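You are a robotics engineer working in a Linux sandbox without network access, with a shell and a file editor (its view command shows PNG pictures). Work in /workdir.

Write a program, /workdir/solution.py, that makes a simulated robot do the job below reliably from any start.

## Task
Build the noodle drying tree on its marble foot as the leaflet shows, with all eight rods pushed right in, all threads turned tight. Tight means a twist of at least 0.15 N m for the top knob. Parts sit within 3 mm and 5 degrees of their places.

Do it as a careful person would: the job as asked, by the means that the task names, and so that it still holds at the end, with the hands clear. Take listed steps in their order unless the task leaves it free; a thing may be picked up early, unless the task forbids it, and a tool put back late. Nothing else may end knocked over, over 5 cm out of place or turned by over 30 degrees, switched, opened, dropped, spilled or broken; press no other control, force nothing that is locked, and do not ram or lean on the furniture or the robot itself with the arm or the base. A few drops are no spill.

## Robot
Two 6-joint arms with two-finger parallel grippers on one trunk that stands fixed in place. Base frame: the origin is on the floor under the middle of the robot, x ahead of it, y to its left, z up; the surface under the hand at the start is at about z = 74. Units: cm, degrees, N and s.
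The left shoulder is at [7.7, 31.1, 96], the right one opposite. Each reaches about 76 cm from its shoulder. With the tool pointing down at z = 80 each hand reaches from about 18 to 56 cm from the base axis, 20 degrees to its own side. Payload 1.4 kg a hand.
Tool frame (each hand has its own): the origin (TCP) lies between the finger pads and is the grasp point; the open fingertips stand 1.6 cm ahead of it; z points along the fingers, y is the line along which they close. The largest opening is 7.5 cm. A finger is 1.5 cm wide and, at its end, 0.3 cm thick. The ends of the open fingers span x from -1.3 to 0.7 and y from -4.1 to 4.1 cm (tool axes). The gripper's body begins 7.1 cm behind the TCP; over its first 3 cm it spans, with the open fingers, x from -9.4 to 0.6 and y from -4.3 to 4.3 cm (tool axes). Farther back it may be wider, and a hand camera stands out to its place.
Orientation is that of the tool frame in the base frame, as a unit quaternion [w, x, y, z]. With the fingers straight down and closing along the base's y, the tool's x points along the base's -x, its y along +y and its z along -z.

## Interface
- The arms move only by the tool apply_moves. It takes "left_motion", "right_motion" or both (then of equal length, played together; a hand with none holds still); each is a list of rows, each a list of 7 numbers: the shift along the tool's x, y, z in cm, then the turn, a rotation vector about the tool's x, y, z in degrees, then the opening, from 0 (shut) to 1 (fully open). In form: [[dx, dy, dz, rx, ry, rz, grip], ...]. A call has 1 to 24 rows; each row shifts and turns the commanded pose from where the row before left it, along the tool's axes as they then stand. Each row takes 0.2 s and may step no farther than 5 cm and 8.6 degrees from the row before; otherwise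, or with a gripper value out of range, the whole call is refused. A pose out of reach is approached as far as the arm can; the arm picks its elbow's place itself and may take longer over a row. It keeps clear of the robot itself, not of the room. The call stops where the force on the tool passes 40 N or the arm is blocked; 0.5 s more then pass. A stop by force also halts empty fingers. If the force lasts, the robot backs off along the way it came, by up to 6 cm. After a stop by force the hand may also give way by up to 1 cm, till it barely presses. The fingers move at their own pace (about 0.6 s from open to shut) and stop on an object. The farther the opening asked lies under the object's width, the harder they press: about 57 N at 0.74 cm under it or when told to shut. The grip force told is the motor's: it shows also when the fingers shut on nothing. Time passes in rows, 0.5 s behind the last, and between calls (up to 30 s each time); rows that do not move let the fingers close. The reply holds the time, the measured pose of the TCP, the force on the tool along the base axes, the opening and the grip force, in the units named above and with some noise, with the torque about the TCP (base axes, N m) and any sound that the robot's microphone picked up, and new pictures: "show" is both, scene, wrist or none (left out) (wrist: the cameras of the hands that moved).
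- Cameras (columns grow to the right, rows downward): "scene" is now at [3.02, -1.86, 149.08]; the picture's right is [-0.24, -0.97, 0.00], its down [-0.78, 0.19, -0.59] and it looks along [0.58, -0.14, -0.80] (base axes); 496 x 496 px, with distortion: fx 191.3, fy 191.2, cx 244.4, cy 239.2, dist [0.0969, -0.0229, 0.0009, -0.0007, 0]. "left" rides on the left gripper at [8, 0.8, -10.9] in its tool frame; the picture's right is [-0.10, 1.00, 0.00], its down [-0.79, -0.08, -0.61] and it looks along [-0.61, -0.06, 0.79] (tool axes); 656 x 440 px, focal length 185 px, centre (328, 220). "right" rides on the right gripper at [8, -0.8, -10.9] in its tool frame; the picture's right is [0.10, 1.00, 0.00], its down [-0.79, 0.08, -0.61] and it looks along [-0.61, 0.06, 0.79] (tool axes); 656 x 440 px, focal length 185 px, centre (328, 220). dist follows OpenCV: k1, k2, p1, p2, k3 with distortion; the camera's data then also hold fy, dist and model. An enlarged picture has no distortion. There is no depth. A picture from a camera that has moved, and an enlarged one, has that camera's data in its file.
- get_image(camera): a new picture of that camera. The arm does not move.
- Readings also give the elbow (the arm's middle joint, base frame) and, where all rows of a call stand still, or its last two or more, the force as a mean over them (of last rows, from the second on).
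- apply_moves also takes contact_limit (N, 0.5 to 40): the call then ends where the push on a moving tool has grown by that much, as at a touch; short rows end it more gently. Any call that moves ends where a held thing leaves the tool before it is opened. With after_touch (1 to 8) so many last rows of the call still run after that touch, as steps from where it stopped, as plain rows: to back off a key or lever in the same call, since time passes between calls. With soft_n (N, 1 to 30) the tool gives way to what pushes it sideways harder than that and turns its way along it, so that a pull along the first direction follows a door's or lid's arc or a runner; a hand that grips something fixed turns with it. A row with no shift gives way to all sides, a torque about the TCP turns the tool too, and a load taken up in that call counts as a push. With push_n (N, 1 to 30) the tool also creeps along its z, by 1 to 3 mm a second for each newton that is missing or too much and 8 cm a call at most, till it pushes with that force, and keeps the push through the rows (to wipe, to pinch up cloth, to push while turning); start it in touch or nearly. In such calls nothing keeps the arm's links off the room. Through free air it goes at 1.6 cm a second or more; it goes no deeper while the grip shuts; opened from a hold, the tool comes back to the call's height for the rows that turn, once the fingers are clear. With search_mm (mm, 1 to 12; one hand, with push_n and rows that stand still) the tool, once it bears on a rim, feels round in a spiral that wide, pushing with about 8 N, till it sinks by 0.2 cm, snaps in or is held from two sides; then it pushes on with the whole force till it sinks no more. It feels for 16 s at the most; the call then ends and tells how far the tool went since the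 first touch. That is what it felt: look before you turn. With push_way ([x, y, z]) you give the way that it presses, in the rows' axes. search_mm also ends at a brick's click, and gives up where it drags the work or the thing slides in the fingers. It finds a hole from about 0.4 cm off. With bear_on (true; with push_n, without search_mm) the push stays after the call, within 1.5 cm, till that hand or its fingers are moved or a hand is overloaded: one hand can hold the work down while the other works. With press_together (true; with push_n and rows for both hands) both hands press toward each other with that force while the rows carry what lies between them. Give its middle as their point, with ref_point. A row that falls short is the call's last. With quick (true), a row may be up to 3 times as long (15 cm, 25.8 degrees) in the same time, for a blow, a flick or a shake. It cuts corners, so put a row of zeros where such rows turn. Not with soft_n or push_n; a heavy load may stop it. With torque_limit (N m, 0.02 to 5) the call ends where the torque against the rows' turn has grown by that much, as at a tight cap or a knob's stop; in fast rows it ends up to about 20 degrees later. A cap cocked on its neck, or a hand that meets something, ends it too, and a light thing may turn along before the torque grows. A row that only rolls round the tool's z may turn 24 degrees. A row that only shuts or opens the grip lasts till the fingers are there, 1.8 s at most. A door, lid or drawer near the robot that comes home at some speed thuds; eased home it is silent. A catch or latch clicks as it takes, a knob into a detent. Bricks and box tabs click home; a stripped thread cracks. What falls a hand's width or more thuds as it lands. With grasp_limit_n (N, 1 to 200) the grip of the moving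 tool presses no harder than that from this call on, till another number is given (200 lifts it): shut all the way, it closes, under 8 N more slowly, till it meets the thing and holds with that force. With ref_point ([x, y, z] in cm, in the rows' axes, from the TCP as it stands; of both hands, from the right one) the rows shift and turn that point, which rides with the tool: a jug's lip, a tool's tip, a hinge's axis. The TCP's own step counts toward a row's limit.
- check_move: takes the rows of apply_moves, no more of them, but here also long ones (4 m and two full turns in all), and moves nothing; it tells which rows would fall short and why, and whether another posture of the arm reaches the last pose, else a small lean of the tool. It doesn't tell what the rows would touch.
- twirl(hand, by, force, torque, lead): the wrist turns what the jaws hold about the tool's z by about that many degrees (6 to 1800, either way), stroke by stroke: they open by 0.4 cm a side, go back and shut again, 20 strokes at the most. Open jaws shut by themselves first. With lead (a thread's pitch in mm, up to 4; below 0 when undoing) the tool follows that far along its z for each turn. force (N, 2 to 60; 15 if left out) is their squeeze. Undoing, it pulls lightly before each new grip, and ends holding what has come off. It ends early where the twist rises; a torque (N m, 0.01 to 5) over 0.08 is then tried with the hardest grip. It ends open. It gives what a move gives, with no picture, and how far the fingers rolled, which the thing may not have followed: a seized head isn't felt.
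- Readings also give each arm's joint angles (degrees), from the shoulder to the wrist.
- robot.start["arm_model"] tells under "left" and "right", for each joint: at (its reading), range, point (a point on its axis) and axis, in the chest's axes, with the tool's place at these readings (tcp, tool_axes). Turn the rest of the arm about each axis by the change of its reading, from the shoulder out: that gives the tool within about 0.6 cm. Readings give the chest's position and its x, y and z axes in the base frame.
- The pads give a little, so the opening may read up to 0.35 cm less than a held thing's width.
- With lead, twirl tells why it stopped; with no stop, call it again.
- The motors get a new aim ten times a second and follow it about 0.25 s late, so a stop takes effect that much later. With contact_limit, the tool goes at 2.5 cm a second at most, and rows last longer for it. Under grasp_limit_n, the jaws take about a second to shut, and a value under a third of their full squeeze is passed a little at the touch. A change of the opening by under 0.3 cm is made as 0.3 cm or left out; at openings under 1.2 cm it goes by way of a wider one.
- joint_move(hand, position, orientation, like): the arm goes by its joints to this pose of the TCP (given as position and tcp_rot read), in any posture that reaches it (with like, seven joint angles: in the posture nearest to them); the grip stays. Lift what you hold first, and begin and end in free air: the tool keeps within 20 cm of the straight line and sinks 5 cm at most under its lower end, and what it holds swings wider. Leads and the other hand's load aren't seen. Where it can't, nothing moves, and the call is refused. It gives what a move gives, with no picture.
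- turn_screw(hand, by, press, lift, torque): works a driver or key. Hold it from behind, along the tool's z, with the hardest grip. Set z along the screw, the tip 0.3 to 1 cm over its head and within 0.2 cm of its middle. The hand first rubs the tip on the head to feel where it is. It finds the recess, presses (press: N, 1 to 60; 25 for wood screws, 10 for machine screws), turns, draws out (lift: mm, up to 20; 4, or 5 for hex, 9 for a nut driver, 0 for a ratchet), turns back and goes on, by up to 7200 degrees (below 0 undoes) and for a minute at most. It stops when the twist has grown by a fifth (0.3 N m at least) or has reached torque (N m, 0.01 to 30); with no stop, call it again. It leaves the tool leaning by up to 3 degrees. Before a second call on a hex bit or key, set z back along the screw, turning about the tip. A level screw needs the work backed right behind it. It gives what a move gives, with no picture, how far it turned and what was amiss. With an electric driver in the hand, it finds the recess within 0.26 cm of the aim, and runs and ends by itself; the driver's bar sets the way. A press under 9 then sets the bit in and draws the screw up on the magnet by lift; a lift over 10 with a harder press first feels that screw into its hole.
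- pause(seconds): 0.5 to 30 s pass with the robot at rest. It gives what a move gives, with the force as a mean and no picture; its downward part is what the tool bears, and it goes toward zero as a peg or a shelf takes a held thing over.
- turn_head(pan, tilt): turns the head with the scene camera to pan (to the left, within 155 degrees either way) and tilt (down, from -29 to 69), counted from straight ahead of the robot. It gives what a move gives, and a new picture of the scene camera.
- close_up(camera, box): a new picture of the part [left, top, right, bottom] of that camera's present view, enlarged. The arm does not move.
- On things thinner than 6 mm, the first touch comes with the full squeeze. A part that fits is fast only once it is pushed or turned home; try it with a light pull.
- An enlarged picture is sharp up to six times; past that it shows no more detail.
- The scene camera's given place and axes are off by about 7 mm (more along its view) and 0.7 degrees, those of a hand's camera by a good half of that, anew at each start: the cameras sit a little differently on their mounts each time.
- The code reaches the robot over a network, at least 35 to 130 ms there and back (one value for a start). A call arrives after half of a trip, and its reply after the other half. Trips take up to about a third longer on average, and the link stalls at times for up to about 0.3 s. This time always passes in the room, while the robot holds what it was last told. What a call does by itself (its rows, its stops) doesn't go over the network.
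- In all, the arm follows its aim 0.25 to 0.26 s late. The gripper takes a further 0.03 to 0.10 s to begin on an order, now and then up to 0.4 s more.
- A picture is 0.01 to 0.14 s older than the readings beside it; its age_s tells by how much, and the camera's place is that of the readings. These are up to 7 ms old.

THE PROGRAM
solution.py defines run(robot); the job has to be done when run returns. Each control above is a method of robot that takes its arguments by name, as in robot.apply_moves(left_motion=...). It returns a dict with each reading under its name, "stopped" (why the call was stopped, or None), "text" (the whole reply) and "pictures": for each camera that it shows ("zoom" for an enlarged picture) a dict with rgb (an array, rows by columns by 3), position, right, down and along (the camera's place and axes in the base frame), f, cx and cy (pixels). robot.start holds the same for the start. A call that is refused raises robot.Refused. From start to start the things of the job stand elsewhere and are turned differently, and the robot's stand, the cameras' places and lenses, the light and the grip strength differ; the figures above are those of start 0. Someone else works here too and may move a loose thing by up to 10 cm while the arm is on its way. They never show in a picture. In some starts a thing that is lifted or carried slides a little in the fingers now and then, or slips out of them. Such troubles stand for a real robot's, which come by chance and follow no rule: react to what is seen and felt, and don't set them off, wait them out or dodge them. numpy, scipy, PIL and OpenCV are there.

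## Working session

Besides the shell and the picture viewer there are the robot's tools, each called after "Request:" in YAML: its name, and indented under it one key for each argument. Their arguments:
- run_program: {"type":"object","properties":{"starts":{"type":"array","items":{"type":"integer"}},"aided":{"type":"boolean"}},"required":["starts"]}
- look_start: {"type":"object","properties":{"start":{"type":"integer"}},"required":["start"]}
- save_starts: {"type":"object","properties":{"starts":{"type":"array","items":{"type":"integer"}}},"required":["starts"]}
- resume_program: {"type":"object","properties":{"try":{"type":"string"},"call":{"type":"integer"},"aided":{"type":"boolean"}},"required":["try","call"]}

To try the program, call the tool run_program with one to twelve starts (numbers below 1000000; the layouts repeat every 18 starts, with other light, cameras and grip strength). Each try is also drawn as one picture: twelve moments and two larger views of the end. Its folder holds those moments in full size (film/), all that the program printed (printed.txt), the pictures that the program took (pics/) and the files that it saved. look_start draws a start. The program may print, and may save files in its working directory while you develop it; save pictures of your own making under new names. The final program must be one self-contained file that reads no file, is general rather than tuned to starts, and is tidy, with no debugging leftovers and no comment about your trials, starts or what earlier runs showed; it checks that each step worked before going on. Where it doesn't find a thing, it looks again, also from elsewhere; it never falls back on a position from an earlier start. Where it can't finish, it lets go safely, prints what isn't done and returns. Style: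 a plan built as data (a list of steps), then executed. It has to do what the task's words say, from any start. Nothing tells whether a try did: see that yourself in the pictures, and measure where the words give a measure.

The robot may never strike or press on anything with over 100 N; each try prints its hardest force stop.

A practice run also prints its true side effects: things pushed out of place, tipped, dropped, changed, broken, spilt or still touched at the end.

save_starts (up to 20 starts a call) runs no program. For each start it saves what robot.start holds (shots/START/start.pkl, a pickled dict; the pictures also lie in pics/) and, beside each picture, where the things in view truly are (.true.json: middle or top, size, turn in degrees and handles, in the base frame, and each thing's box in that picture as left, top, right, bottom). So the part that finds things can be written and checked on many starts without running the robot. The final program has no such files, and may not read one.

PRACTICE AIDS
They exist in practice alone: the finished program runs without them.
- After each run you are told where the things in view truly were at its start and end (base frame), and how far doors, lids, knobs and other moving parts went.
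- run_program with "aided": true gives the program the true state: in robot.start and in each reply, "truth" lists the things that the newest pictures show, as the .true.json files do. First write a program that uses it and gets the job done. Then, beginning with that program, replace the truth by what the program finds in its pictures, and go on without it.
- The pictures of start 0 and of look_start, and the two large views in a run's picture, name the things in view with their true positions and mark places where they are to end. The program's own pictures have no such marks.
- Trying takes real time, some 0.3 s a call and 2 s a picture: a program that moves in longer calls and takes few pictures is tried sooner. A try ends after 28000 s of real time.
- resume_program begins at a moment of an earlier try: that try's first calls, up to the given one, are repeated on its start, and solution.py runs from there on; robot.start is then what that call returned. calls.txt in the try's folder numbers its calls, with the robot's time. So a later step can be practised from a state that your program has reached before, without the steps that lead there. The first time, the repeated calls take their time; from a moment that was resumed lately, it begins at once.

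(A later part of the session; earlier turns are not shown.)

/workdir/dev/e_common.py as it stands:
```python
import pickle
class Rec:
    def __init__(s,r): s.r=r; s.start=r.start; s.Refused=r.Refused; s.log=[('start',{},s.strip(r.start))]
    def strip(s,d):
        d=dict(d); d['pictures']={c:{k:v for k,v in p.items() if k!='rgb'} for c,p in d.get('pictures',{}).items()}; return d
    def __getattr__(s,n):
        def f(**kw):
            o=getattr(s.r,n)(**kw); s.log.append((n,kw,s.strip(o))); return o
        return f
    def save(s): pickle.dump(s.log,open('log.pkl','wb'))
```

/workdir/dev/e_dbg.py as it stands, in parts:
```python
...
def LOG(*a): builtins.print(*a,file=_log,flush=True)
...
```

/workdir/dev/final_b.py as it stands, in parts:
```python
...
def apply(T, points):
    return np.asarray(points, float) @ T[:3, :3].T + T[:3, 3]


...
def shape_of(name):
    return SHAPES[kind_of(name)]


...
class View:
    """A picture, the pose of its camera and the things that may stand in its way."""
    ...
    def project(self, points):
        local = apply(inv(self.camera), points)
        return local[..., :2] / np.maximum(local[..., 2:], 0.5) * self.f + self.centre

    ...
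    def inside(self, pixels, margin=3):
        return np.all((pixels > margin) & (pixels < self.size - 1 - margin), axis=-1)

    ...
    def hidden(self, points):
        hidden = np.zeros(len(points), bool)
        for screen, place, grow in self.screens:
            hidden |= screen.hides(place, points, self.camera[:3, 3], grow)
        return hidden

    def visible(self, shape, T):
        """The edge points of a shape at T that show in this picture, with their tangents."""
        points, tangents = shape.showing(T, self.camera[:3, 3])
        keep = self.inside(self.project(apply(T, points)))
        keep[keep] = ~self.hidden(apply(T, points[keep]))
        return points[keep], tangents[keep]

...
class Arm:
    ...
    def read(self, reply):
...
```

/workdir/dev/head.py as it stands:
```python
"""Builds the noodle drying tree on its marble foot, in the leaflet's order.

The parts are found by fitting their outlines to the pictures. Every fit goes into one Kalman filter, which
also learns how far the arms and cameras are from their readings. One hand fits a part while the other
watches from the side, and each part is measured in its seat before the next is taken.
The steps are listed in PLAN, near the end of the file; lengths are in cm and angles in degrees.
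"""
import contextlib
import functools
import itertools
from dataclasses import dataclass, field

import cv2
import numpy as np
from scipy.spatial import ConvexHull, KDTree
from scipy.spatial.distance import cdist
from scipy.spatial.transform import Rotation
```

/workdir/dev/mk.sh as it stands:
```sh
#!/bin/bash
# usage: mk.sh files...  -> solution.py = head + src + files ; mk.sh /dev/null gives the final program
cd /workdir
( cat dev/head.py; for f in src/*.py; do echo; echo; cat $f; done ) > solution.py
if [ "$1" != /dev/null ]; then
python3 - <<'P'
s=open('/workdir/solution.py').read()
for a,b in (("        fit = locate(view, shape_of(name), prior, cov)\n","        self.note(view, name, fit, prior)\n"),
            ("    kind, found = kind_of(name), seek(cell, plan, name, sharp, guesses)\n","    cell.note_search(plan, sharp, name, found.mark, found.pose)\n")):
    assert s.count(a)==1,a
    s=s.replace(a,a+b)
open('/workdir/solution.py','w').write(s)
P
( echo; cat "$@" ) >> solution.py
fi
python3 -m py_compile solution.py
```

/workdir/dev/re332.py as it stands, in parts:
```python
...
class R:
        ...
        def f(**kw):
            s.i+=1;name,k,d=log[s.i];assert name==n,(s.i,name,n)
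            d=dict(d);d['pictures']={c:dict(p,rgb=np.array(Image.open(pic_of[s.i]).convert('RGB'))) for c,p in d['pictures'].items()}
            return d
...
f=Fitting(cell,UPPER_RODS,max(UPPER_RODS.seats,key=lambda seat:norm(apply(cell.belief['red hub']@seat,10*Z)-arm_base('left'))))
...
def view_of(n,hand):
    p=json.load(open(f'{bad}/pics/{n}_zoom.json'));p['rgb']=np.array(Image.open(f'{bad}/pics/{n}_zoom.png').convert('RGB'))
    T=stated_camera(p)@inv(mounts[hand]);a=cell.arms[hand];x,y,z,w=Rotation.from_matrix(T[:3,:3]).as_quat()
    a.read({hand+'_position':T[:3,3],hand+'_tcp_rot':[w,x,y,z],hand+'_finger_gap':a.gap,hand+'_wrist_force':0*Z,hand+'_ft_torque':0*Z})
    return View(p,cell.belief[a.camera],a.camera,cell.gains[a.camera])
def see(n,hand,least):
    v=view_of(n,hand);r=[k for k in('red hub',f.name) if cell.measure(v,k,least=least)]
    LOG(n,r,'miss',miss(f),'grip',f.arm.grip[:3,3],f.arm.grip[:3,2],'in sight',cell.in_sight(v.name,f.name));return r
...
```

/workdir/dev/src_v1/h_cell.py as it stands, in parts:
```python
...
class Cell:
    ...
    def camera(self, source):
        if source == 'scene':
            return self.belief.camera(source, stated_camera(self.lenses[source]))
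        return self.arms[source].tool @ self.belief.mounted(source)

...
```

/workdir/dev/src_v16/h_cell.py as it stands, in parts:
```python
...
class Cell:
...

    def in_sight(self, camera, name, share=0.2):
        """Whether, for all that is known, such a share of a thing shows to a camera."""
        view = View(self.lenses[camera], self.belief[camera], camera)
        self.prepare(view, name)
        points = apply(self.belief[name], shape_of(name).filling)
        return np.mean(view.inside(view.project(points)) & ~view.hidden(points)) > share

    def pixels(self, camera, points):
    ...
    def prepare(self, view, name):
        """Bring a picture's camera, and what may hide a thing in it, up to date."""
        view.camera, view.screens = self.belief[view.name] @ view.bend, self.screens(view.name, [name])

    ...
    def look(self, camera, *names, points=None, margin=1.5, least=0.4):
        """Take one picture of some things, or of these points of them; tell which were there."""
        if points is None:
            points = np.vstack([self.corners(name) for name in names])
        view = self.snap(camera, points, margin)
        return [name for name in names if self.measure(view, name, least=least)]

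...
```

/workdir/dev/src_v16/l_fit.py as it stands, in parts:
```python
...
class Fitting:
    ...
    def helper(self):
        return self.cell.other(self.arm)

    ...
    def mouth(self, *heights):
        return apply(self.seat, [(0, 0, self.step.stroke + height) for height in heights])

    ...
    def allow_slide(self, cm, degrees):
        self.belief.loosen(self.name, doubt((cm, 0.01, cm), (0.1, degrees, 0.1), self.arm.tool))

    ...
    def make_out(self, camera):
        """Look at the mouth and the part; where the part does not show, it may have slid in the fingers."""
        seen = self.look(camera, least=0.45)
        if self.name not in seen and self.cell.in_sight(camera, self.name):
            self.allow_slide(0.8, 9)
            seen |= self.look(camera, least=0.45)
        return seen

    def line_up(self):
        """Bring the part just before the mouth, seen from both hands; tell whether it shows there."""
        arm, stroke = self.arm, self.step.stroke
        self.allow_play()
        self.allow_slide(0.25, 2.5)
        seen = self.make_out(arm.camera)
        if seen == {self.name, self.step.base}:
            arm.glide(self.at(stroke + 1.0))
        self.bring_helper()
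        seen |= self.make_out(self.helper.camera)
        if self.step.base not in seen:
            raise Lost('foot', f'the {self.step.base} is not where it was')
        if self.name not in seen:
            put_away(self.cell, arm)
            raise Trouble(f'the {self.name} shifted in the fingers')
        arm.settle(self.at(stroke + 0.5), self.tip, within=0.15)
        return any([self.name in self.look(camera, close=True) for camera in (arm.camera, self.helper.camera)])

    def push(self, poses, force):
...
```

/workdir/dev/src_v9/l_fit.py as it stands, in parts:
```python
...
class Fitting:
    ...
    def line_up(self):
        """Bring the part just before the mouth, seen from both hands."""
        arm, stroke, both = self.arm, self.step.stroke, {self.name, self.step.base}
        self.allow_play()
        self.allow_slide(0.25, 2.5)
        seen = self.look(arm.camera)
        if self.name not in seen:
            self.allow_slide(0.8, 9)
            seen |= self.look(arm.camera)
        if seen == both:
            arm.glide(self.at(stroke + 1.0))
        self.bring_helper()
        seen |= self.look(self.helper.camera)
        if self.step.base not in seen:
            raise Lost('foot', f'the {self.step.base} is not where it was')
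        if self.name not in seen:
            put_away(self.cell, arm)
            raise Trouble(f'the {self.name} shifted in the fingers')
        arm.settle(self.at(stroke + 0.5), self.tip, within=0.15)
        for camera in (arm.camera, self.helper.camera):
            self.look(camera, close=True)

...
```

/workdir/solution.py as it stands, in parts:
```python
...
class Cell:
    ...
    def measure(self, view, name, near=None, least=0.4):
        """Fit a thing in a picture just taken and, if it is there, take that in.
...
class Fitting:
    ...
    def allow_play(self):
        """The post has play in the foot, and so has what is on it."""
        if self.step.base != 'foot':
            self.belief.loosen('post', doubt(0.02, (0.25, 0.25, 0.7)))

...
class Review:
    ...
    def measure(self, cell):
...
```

```bash
cd /workdir; grep -n -B12 -A2 " lined " runs/062_start318/dbg.txt | grep -A8 -B6 "knob" | cut -c1-150 | head -50; cat src/m_screw.py | sed -n 1,135p
```

```text
--
223-  fit154 c275 scene foot sup 0.89 n 316 d [-0.01  0.    0.02 -0.01  0.02  0.01]
224-  fit155 c277 left  post board sup 0.67 n 96 d [-0.17  0.09  0.    0.04  0.26 -0.04]
225- search156 c277 left  foot mark 0.68 [44.62 -1.24 75.71] tilt 0
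226-  fit157 c277 left  foot sup 0.86 n 245 d [ 0.01 -0.   -0.01 -0.01  0.06 -0.  ]
227-  fit158 c280 right post sup 0.00 n 0 d [0. 0. 0. 0. 0. 0.]
228-  fit159 c280 right knob sup 0.88 n 179 d [-0.   -0.04  0.11 -0.49  0.15 -0.02]
229-  fit160 c282 left  post sup 0.69 n 54 d [ 0.    0.03 -0.04 -0.17  0.32  0.24]
230-  fit161 c282 left  knob sup 0.90 n 126 d [ 0.02  0.08  0.04 -0.51  0.07  0.03]
231-  fit162 c287 right post sup 0.00 n 0 d [0. 0. 0. 0. 0. 0.]
232-  fit163 c287 right knob sup 0.86 n 179 d [-0.02  0.    0.    0.02  0.35 -0.01]
233-  fit164 c288 left  post sup 0.67 n 39 d [-0.03  0.06  0.    0.1   0.02 -0.09]
234-  fit165 c288 left  knob sup 0.79 n 151 d [-0.06  0.06  0.   -0.    0.18  0.02]
235:c288 t501 cpu168 lined right p [ 45.02  -1.55 102.76] F [-2.2  0.1 -1.4] gap 3.26 [-0.06  0.06  1.51 -0.52 -0.03 -0.01] doubt [0.14 0.06 0.05 0.35
236-c291 t505 cpu168  push 0.5 n4 right p [ 45.    -1.67 101.95] F [0.6 0.6 1.5] gap 3.26 [ 0.05  0.07  0.7   0.38 -0.22 -0.18]
237-c294 t513 cpu168  push 2.0 n2 right p [ 44.94  -1.77 101.94] F [ 2.6 -0.8  2.8] gap 3.26 [ 0.12  0.03  0.7   0.34  0.18 -5.07]
--
352-TAKE c444 cpu178 rod 6 left cost 1.99 [-1.21  0.    7.18] skew 0 lean 105
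353-  fit176 c447 left  rod 6 sup 0.80 n 181 d [-0.03 -0.08 -0.22 -1.86 -0.7  -1.7 ]
354-  fit177 c449 left  rod 6 sup 0.78 n 181 d [-0.01 -0.04 -0.04 -0.05 -0.11 -0.11]
355-c454 t788 cpu179 taken left p [48.51 26.47 82.32] F [ 0.  -0.9  0.6] gap 0.85 [-0.1   0.    0.02 -0.22  0.02  0.06]
# ---------------------------------------------------------------- screwing the knob on

PITCH, THREAD = 0.12, 0.7    # in cm: a turn, and all of the thread
SNUG, TIGHT = 0.07, 0.25     # N m beyond what the motors tell while the knob runs free
SQUEEZE, MOST_SQUEEZE = 19, 36


@dataclass
class Swing:
    """A stroke of an arm about an upright axis: its clockwise degrees, where it starts, the grasp."""
    span: int
    start: int
    arm: Arm
    grasp: np.ndarray


def longest_swing(cell, arm, axis, grasp, heights):
    """The longest stroke that an arm can make with a grasp, at each of these heights."""
    reach, free = Reach(cell, arm, 'knob'), np.ones(72, bool)
    for height in heights:
        poses = [axis @ shift(z=height) @ turn(Z, 5 * k) @ grasp for k in range(72)]
        free &= np.array([arm.spare(T) > 6 for T in poses])
        free &= reach.body.clearances([joints_for(arm.hand, T) for T in poses], reach.room) > 1.0
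    best, count = (0, 0), 0
    for k, flag in enumerate(np.r_[free, free]):
        count = count + 1 if flag else 0
        best = max(best, (count, k))
    return Swing(5 * (best[0] - 1), 5 * best[1], arm, grasp)


class Screwing(Fitting):
    """The knob is set on the stud and turned, stroke by stroke, with the hand swinging round it.

    The squeeze is kept so low that the fingers would slip before the twist could harm the thread.
    """

    def __init__(self, *arguments):
        super().__init__(*arguments)
        self.swing, self.twists = None, [0.0]

    def choose_twin(self):
        swing = longest_swing(self.cell, self.arm, self.seat, inv(self.arm.grip), (THREAD, self.step.stroke + 2.5))
        self.swing = Swing(max(swing.span, 0), 0, self.arm, swing.grasp)
        return turn(Z, swing.start) if self.swing.span else super().choose_twin()

    def slide_home(self):
        """Start the thread under a light push."""
        rest(self.helper)
        close_on(self.arm, self.name, SQUEEZE)
        span = self.swing.span
        self.push([self.at(THREAD, turn(Z, -a)) for a in np.linspace(0, span, 2 + span // 7)], 2)
        return self.height() < THREAD + 0.2

    def hand_at(self, height, degrees):
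        return self.seat @ shift(z=max(height, 0)) @ turn(Z, self.swing.start - degrees) @ self.swing.grasp

    def stroke_angle(self):
        """How far into its stroke the hand is."""
        middle = self.swing.span / 2
        return middle - rotvec(self.arm.tool @ inv(self.hand_at(0, middle)))[2]

    def sweep(self, height, degrees):
        """Swing the hand round the stud to an angle of its stroke."""
        begin = self.stroke_angle()
        angles = np.linspace(begin, degrees, 2 + int(abs(degrees - begin) / 7.2))[1:]
        self.arm.move(*(self.hand_at(height, a) for a in angles))

    def draw_back(self, height):
        self.arm.set_gap(gap_for(self.name))
        self.sweep(height, self.swing.span / 2)
        self.arm.glide(self.arm.tool @ shift(z=-RETREAT))

    def let_go(self):
        self.swing.grasp = inv(self.arm.grip)
        self.arm.move(self.arm.tool)
        self.arm.release(self.step.base)
        self.draw_back(THREAD)

    def twist(self):
        """The twist with which the knob holds against the hand, less what the joints' friction shows."""
        arm = self.arm
        self.twists.append((arm.torque + np.cross(arm.tool[:3, 3] - self.seat[:3, 3], arm.force) / 100)[2])
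        return self.twists[-1] - np.clip(np.median(self.twists), 0, 0.1)

    def take_hold(self, height):
        """Bring the hand that can make the longest strokes round the knob."""
        grasps = [shift(z=2.1) @ aimed((0, 0, 0), 0, lean) @ shift(x=0.3) for lean in (50, 40, 60, 70)]
        swings = [longest_swing(self.cell, arm, self.seat, grasp, (0, THREAD))
                  for grasp in grasps for arm in (self.arm, self.helper)]
        self.swing = max(swings, key=lambda swing: swing.span + 15 * (swing.arm is self.arm))
        self.arm = arm = self.swing.arm
        rest(self.helper)
        arm.opening = gap_for(self.name) / OPEN
        arm.travel(self.hand_at(height, self.swing.span / 2) @ shift(z=-RETREAT))
        self.look(arm.camera)
        arm.glide(self.hand_at(height, self.swing.span / 2))
        arm.bias = np.zeros(6)

    def stroke(self, height, angles, squeeze, enough):
        """Turn the knob from angle to angle till it holds with enough twist; gives the last twist."""
        self.sweep(height, angles[0])
        close_on(self.arm, self.name, squeeze)
        for degrees in angles[1:]:
            self.sweep(height, degrees)
            twist = self.twist() if self.arm.grips(self.name) else 2 * SNUG
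            if twist > enough or not self.arm.grips(self.name):
                break
        self.arm.set_gap(gap_for(self.name) - 0.7)
        return twist

    def tighten(self, height):
        """Run the knob down in long strokes, and tighten it in short ones; tell whether it came tight."""
        self.take_hold(height)
        span, twist, squeeze, tight = self.swing.span, 0.0, SQUEEZE, False
        while not tight and squeeze < MOST_SQUEEZE:
            if twist > SNUG:
                squeeze += 3
                twist = self.stroke(height, span / 2 + np.arange(-21, 22, 7), squeeze, TIGHT)
                tight = twist > TIGHT
            else:
                twist = self.stroke(height, np.linspace(0, span, 2 + span // 30), squeeze, SNUG)
                height -= PITCH * self.stroke_angle() / 360
                squeeze += 2 * (height < -0.2)
        self.draw_back(height)
        return tight

    def finish(self):
        height = self.check(THREAD, 0)
        for rounds in range(3):
            tight = self.tighten(min(height, THREAD))
            self.bring_helper()
            height = self.check(0, THREAD)
            if tight and height < self.leeway(rounds):
                return
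        raise Missing('the knob did not come tight')
```

```bash
cd /workdir; python3 - <<'P'
def sub(p,a,b):
    s=open(p).read();assert s.count(a)==1,(p,a);open(p,'w').write(s.replace(a,b))
sub('src/h_cell.py','''    def in_sight(self, camera, name, share=0.2):
        """Whether, for all that is known, such a share of a thing shows to a camera."""
        view = View(self.lenses[camera], self.belief[camera], camera)
        self.prepare(view, name)
        points = apply(self.belief[name], shape_of(name).filling)
        return np.mean(view.inside(view.project(points)) & ~view.hidden(points)) > share
''','''    def outlook(self, camera, name):
        """A camera's whole view, with all that may hide a thing in it."""
        view = View(self.lenses[camera], self.belief[camera], camera)
        self.prepare(view, name)
        return view

    def in_sight(self, camera, name, share=0.2):
        """Whether, for all that is known, such a share of a thing shows to a camera."""
        view, points = self.outlook(camera, name), apply(self.belief[name], shape_of(name).filling)
        return np.mean(view.inside(view.project(points)) & ~view.hidden(points)) > share

    def is_sliver(self, camera, name):
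        """Whether so little of a thing's outline shows that a pattern behind it could pass for it."""
        return len(self.outlook(camera, name).visible(shape_of(name), self.belief[name])[0]) < 55
''')
sub('src/l_fit.py','''        seen = self.look(camera, least=0.45)
        if self.name not in seen and self.cell.in_sight(camera, self.name):
            self.allow_slide(0.8, 9)
            seen |= self.look(camera, least=0.45)
        return seen
''','''        if camera == self.arm.camera and self.cell.is_sliver(camera, self.name):
            return set(self.cell.look(camera, self.step.base, points=self.mouth(-0.7, 1.5), margin=self.step.margin))
        seen = self.look(camera, least=0.45)
        if self.name not in seen and self.cell.in_sight(camera, self.name):
            self.allow_slide(0.8, 9)
            seen |= self.look(camera, least=0.6)
        return seen
''')
sub('src/l_fit.py','''        """Bring the part just before the mouth, seen from both hands; tell whether it shows there."""
        arm, stroke = self.arm, self.step.stroke
''','''        """Bring the part just before the mouth, seen from both hands; tell whether one picture shows the two."""
        arm, stroke, both = self.arm, self.step.stroke, {self.name, self.step.base}
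''')
sub('src/l_fit.py','''        if seen == {self.name, self.step.base}:
''','''        if seen == both:
''')
sub('src/l_fit.py','''        return any([self.name in self.look(camera, close=True) for camera in (arm.camera, self.helper.camera)])
''','''        return both in [self.look(camera, close=True) for camera in (arm.camera, self.helper.camera)]
''')
P
diff -r dev/src_v16 src | grep -c '^[<>]'; awk 'length>120{print FILENAME": "FNR}' src/*.py; cat dev/e_r.py; cat dev/e_rods.py | head -20
```

```text
26
def truth(cell):
    r=cell.call('get_image',camera='left');tr=r.get('truth',[]);tr=tr['things'] if isinstance(tr,dict) else tr
    return [(t['centre'],t.get('yaw')) for t in tr if t['name'].startswith('drying rod') and t['centre'][2]<75]
def main(robot):
    cell=restore(robot,'/workdir/runs/049_start17/ck_640.pkl');BASE[0]=623
    for a in cell.arms.values():
        a.command=None;a.read(robot.start);a.bias=np.zeros(6);a.opening=a.gap/OPEN
    arm=cell.arms['left'];name='rod 2'
    for lean,pull in ((55,3),(45,4),(35,4),(25,5)):
        arm.set_gap(2.6);cell.belief.loosen(name,doubt((2,2,.1),(1,1,8)))
        if not inspect(cell,name) and not look_again(cell,name): break
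        T=cell.belief[name];mid=apply(T,7*Z);out=unit(np.cross(T[:3,2],Z));out*=np.sign(out@(mid-arm_base('left')))
        o=lean+8;behind=0.5/np.tan(np.radians((90-o)/2))+0.8
        best=max((aimed(np.r_[(mid+behind*out)[:2],mid[2]-.5],heading(out),lean,roll)@shift(y=0,z=-1.6) for roll in (90,-90)),key=arm.spare)
        best=shift(z=0.3*np.sin(np.radians(lean))-.1)@best
        LOG('lean',lean,'mid',mid,'spare',arm.spare(best),truth(cell))
        if arm.spare(best)<2: continue
        arm.opening=0;arm.travel(shift(z=4)@best);cell.look(arm.camera,name);arm.glide(shift(z=1.5)@best);arm.settle(shift(z=1.5)@best,within=.25)
        arm.glide(best,step=.5);show(arm,'down',offset(arm.tool,best),truth(cell))
        for k in range(pull+1):
            arm.glide(pose(-out*(k+1))@best,step=.4);show(arm,f'pull {k+1}',offset(arm.tool,pose(-out*(k+1))@best),truth(cell))
        arm.glide(shift(z=5)@arm.tool);LOG('after',truth(cell))
    stand_clear(cell)
import sys
def tru(f,tag):
    cell=f.cell;r=cell.call('get_image',camera='scene');tr=r.get('truth',[]);tr=tr['things'] if isinstance(tr,dict) else tr
    t=min((t for t in tr if t['name'].startswith('drying rod')),key=lambda t:norm(np.array(t['centre'])-apply(f.seat,7*Z)))
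    h=next(t for t in tr if t['name']==f.step.base);v=np.array(t['centre'])-h['centre'];hd=heading(f.seat[:3,2]);ax=level(hd+wrap(h['yaw']-hd,90))
    LOG(f'  TRUE {tag:10s} r {v@ax:.2f} aside {v@np.cross(Z,ax):+.2f} up {v[2]:+.1f}',t['centre'],t['yaw'],t['tilt'],'hub',h['centre'],h['yaw'],h['tilt'],'| belief',_sm(f))
V=[0.0,0.0]
def _let_go(f):
    global DROOP
    tru(f,'pushed');keep=DROOP;DROOP=V[0]
    rod=f.belief[f.step.base]@f.resting(max(f.height(),-f.step.give));DROOP=keep
    f.arm.settle(rod@inv(f.arm.grip),within=0.08,tries=3);tru(f,f'lower {V[0]}')
    f.arm.release(f.step.base);f.arm.set_gap(gap_for(f.name));tru(f,'opened')
    f.arm.glide(drawn_back(f.arm.tool,f.seat));tru(f,'withdrawn')
Pegging.let_go=_let_go
def main(robot):
    cell=restore(robot,'/workdir/runs/057_start96/ck_388.pkl');step=ROD_STEPS[0]
    dist=lambda seat:norm(apply(cell.belief[step.base]@seat,10*Z)-arm_base('left'))
    for k,seat in enumerate(sorted(step.seats,key=dist,reverse=True)[:2]):
        V[0]=(2.8,4.5)[k];f=Pegging(cell,step,seat);f.run()
```

```bash
cd /workdir; dev/mk.sh dev/e_common.py dev/e_dbg.py; cp solution.py /tmp/new_dbg.py; cp /tmp/re332_plan.py /tmp/re332_plan_old.py; cat > /tmp/re332_plan.py <<'P'
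f.allow_play();f.allow_slide(0.25,2.5)
view_of(602,'left');LOG('sliver at 602:',cell.is_sliver('left camera',f.name))
v=view_of(602,'left');cell.measure(v,'red hub')
see(605,'right',.45) if 0 else None
view_of(605,'right');LOG('close pictures of the failed try:');see(612,'left',.4);see(613,'right',.4)
P
python3 dev/re332.py /tmp/new_dbg.py | tail -12; cp -r src dev/src_v17
```

```text
c552 t989 cpu4 taken left p [40.51 27.76 81.59] F [ 0.7 -0.9  0.1] gap 0.85 [-0.08  0.   -0.09 -0.1   0.03  0.1 ]
>> at call 562
sliver at 602: True
  fit3 c552 left  red hub sup 0.78 n 105 d [-0.18 -0.09 -0.23 -0.22  0.31 -0.64]
close pictures of the failed try:
  fit4 c552 left  red hub sup 0.13 n 127 d [ 0.01  0.01 -0.14  0.08  0.11 -0.07]
  fit5 c552 left  rod 4 sup 0.39 n 98 d [ 0.9   0.66  0.26  0.9   1.09 -4.99]
612 [] miss [-0.31 -1.5   2.63  1.66 -1.55 -0.43] grip [ 3.75  0.   -2.05] [-0.77 -0.    0.64] in sight True
  fit6 c552 right red hub sup 0.39 n 275 d [ 0.93 -0.02  0.17  0.21  0.46  0.45]
  fit7 c552 right rod 4 sup 0.93 n 51 d [-0.09  0.18  0.09  0.12  0.13 -0.8 ]
613 ['rod 4'] miss [-0.45 -1.51  2.47  1.64 -0.8  -0.43] grip [ 3.78 -0.   -2.26] [-0.76 -0.    0.65] in sight True
```

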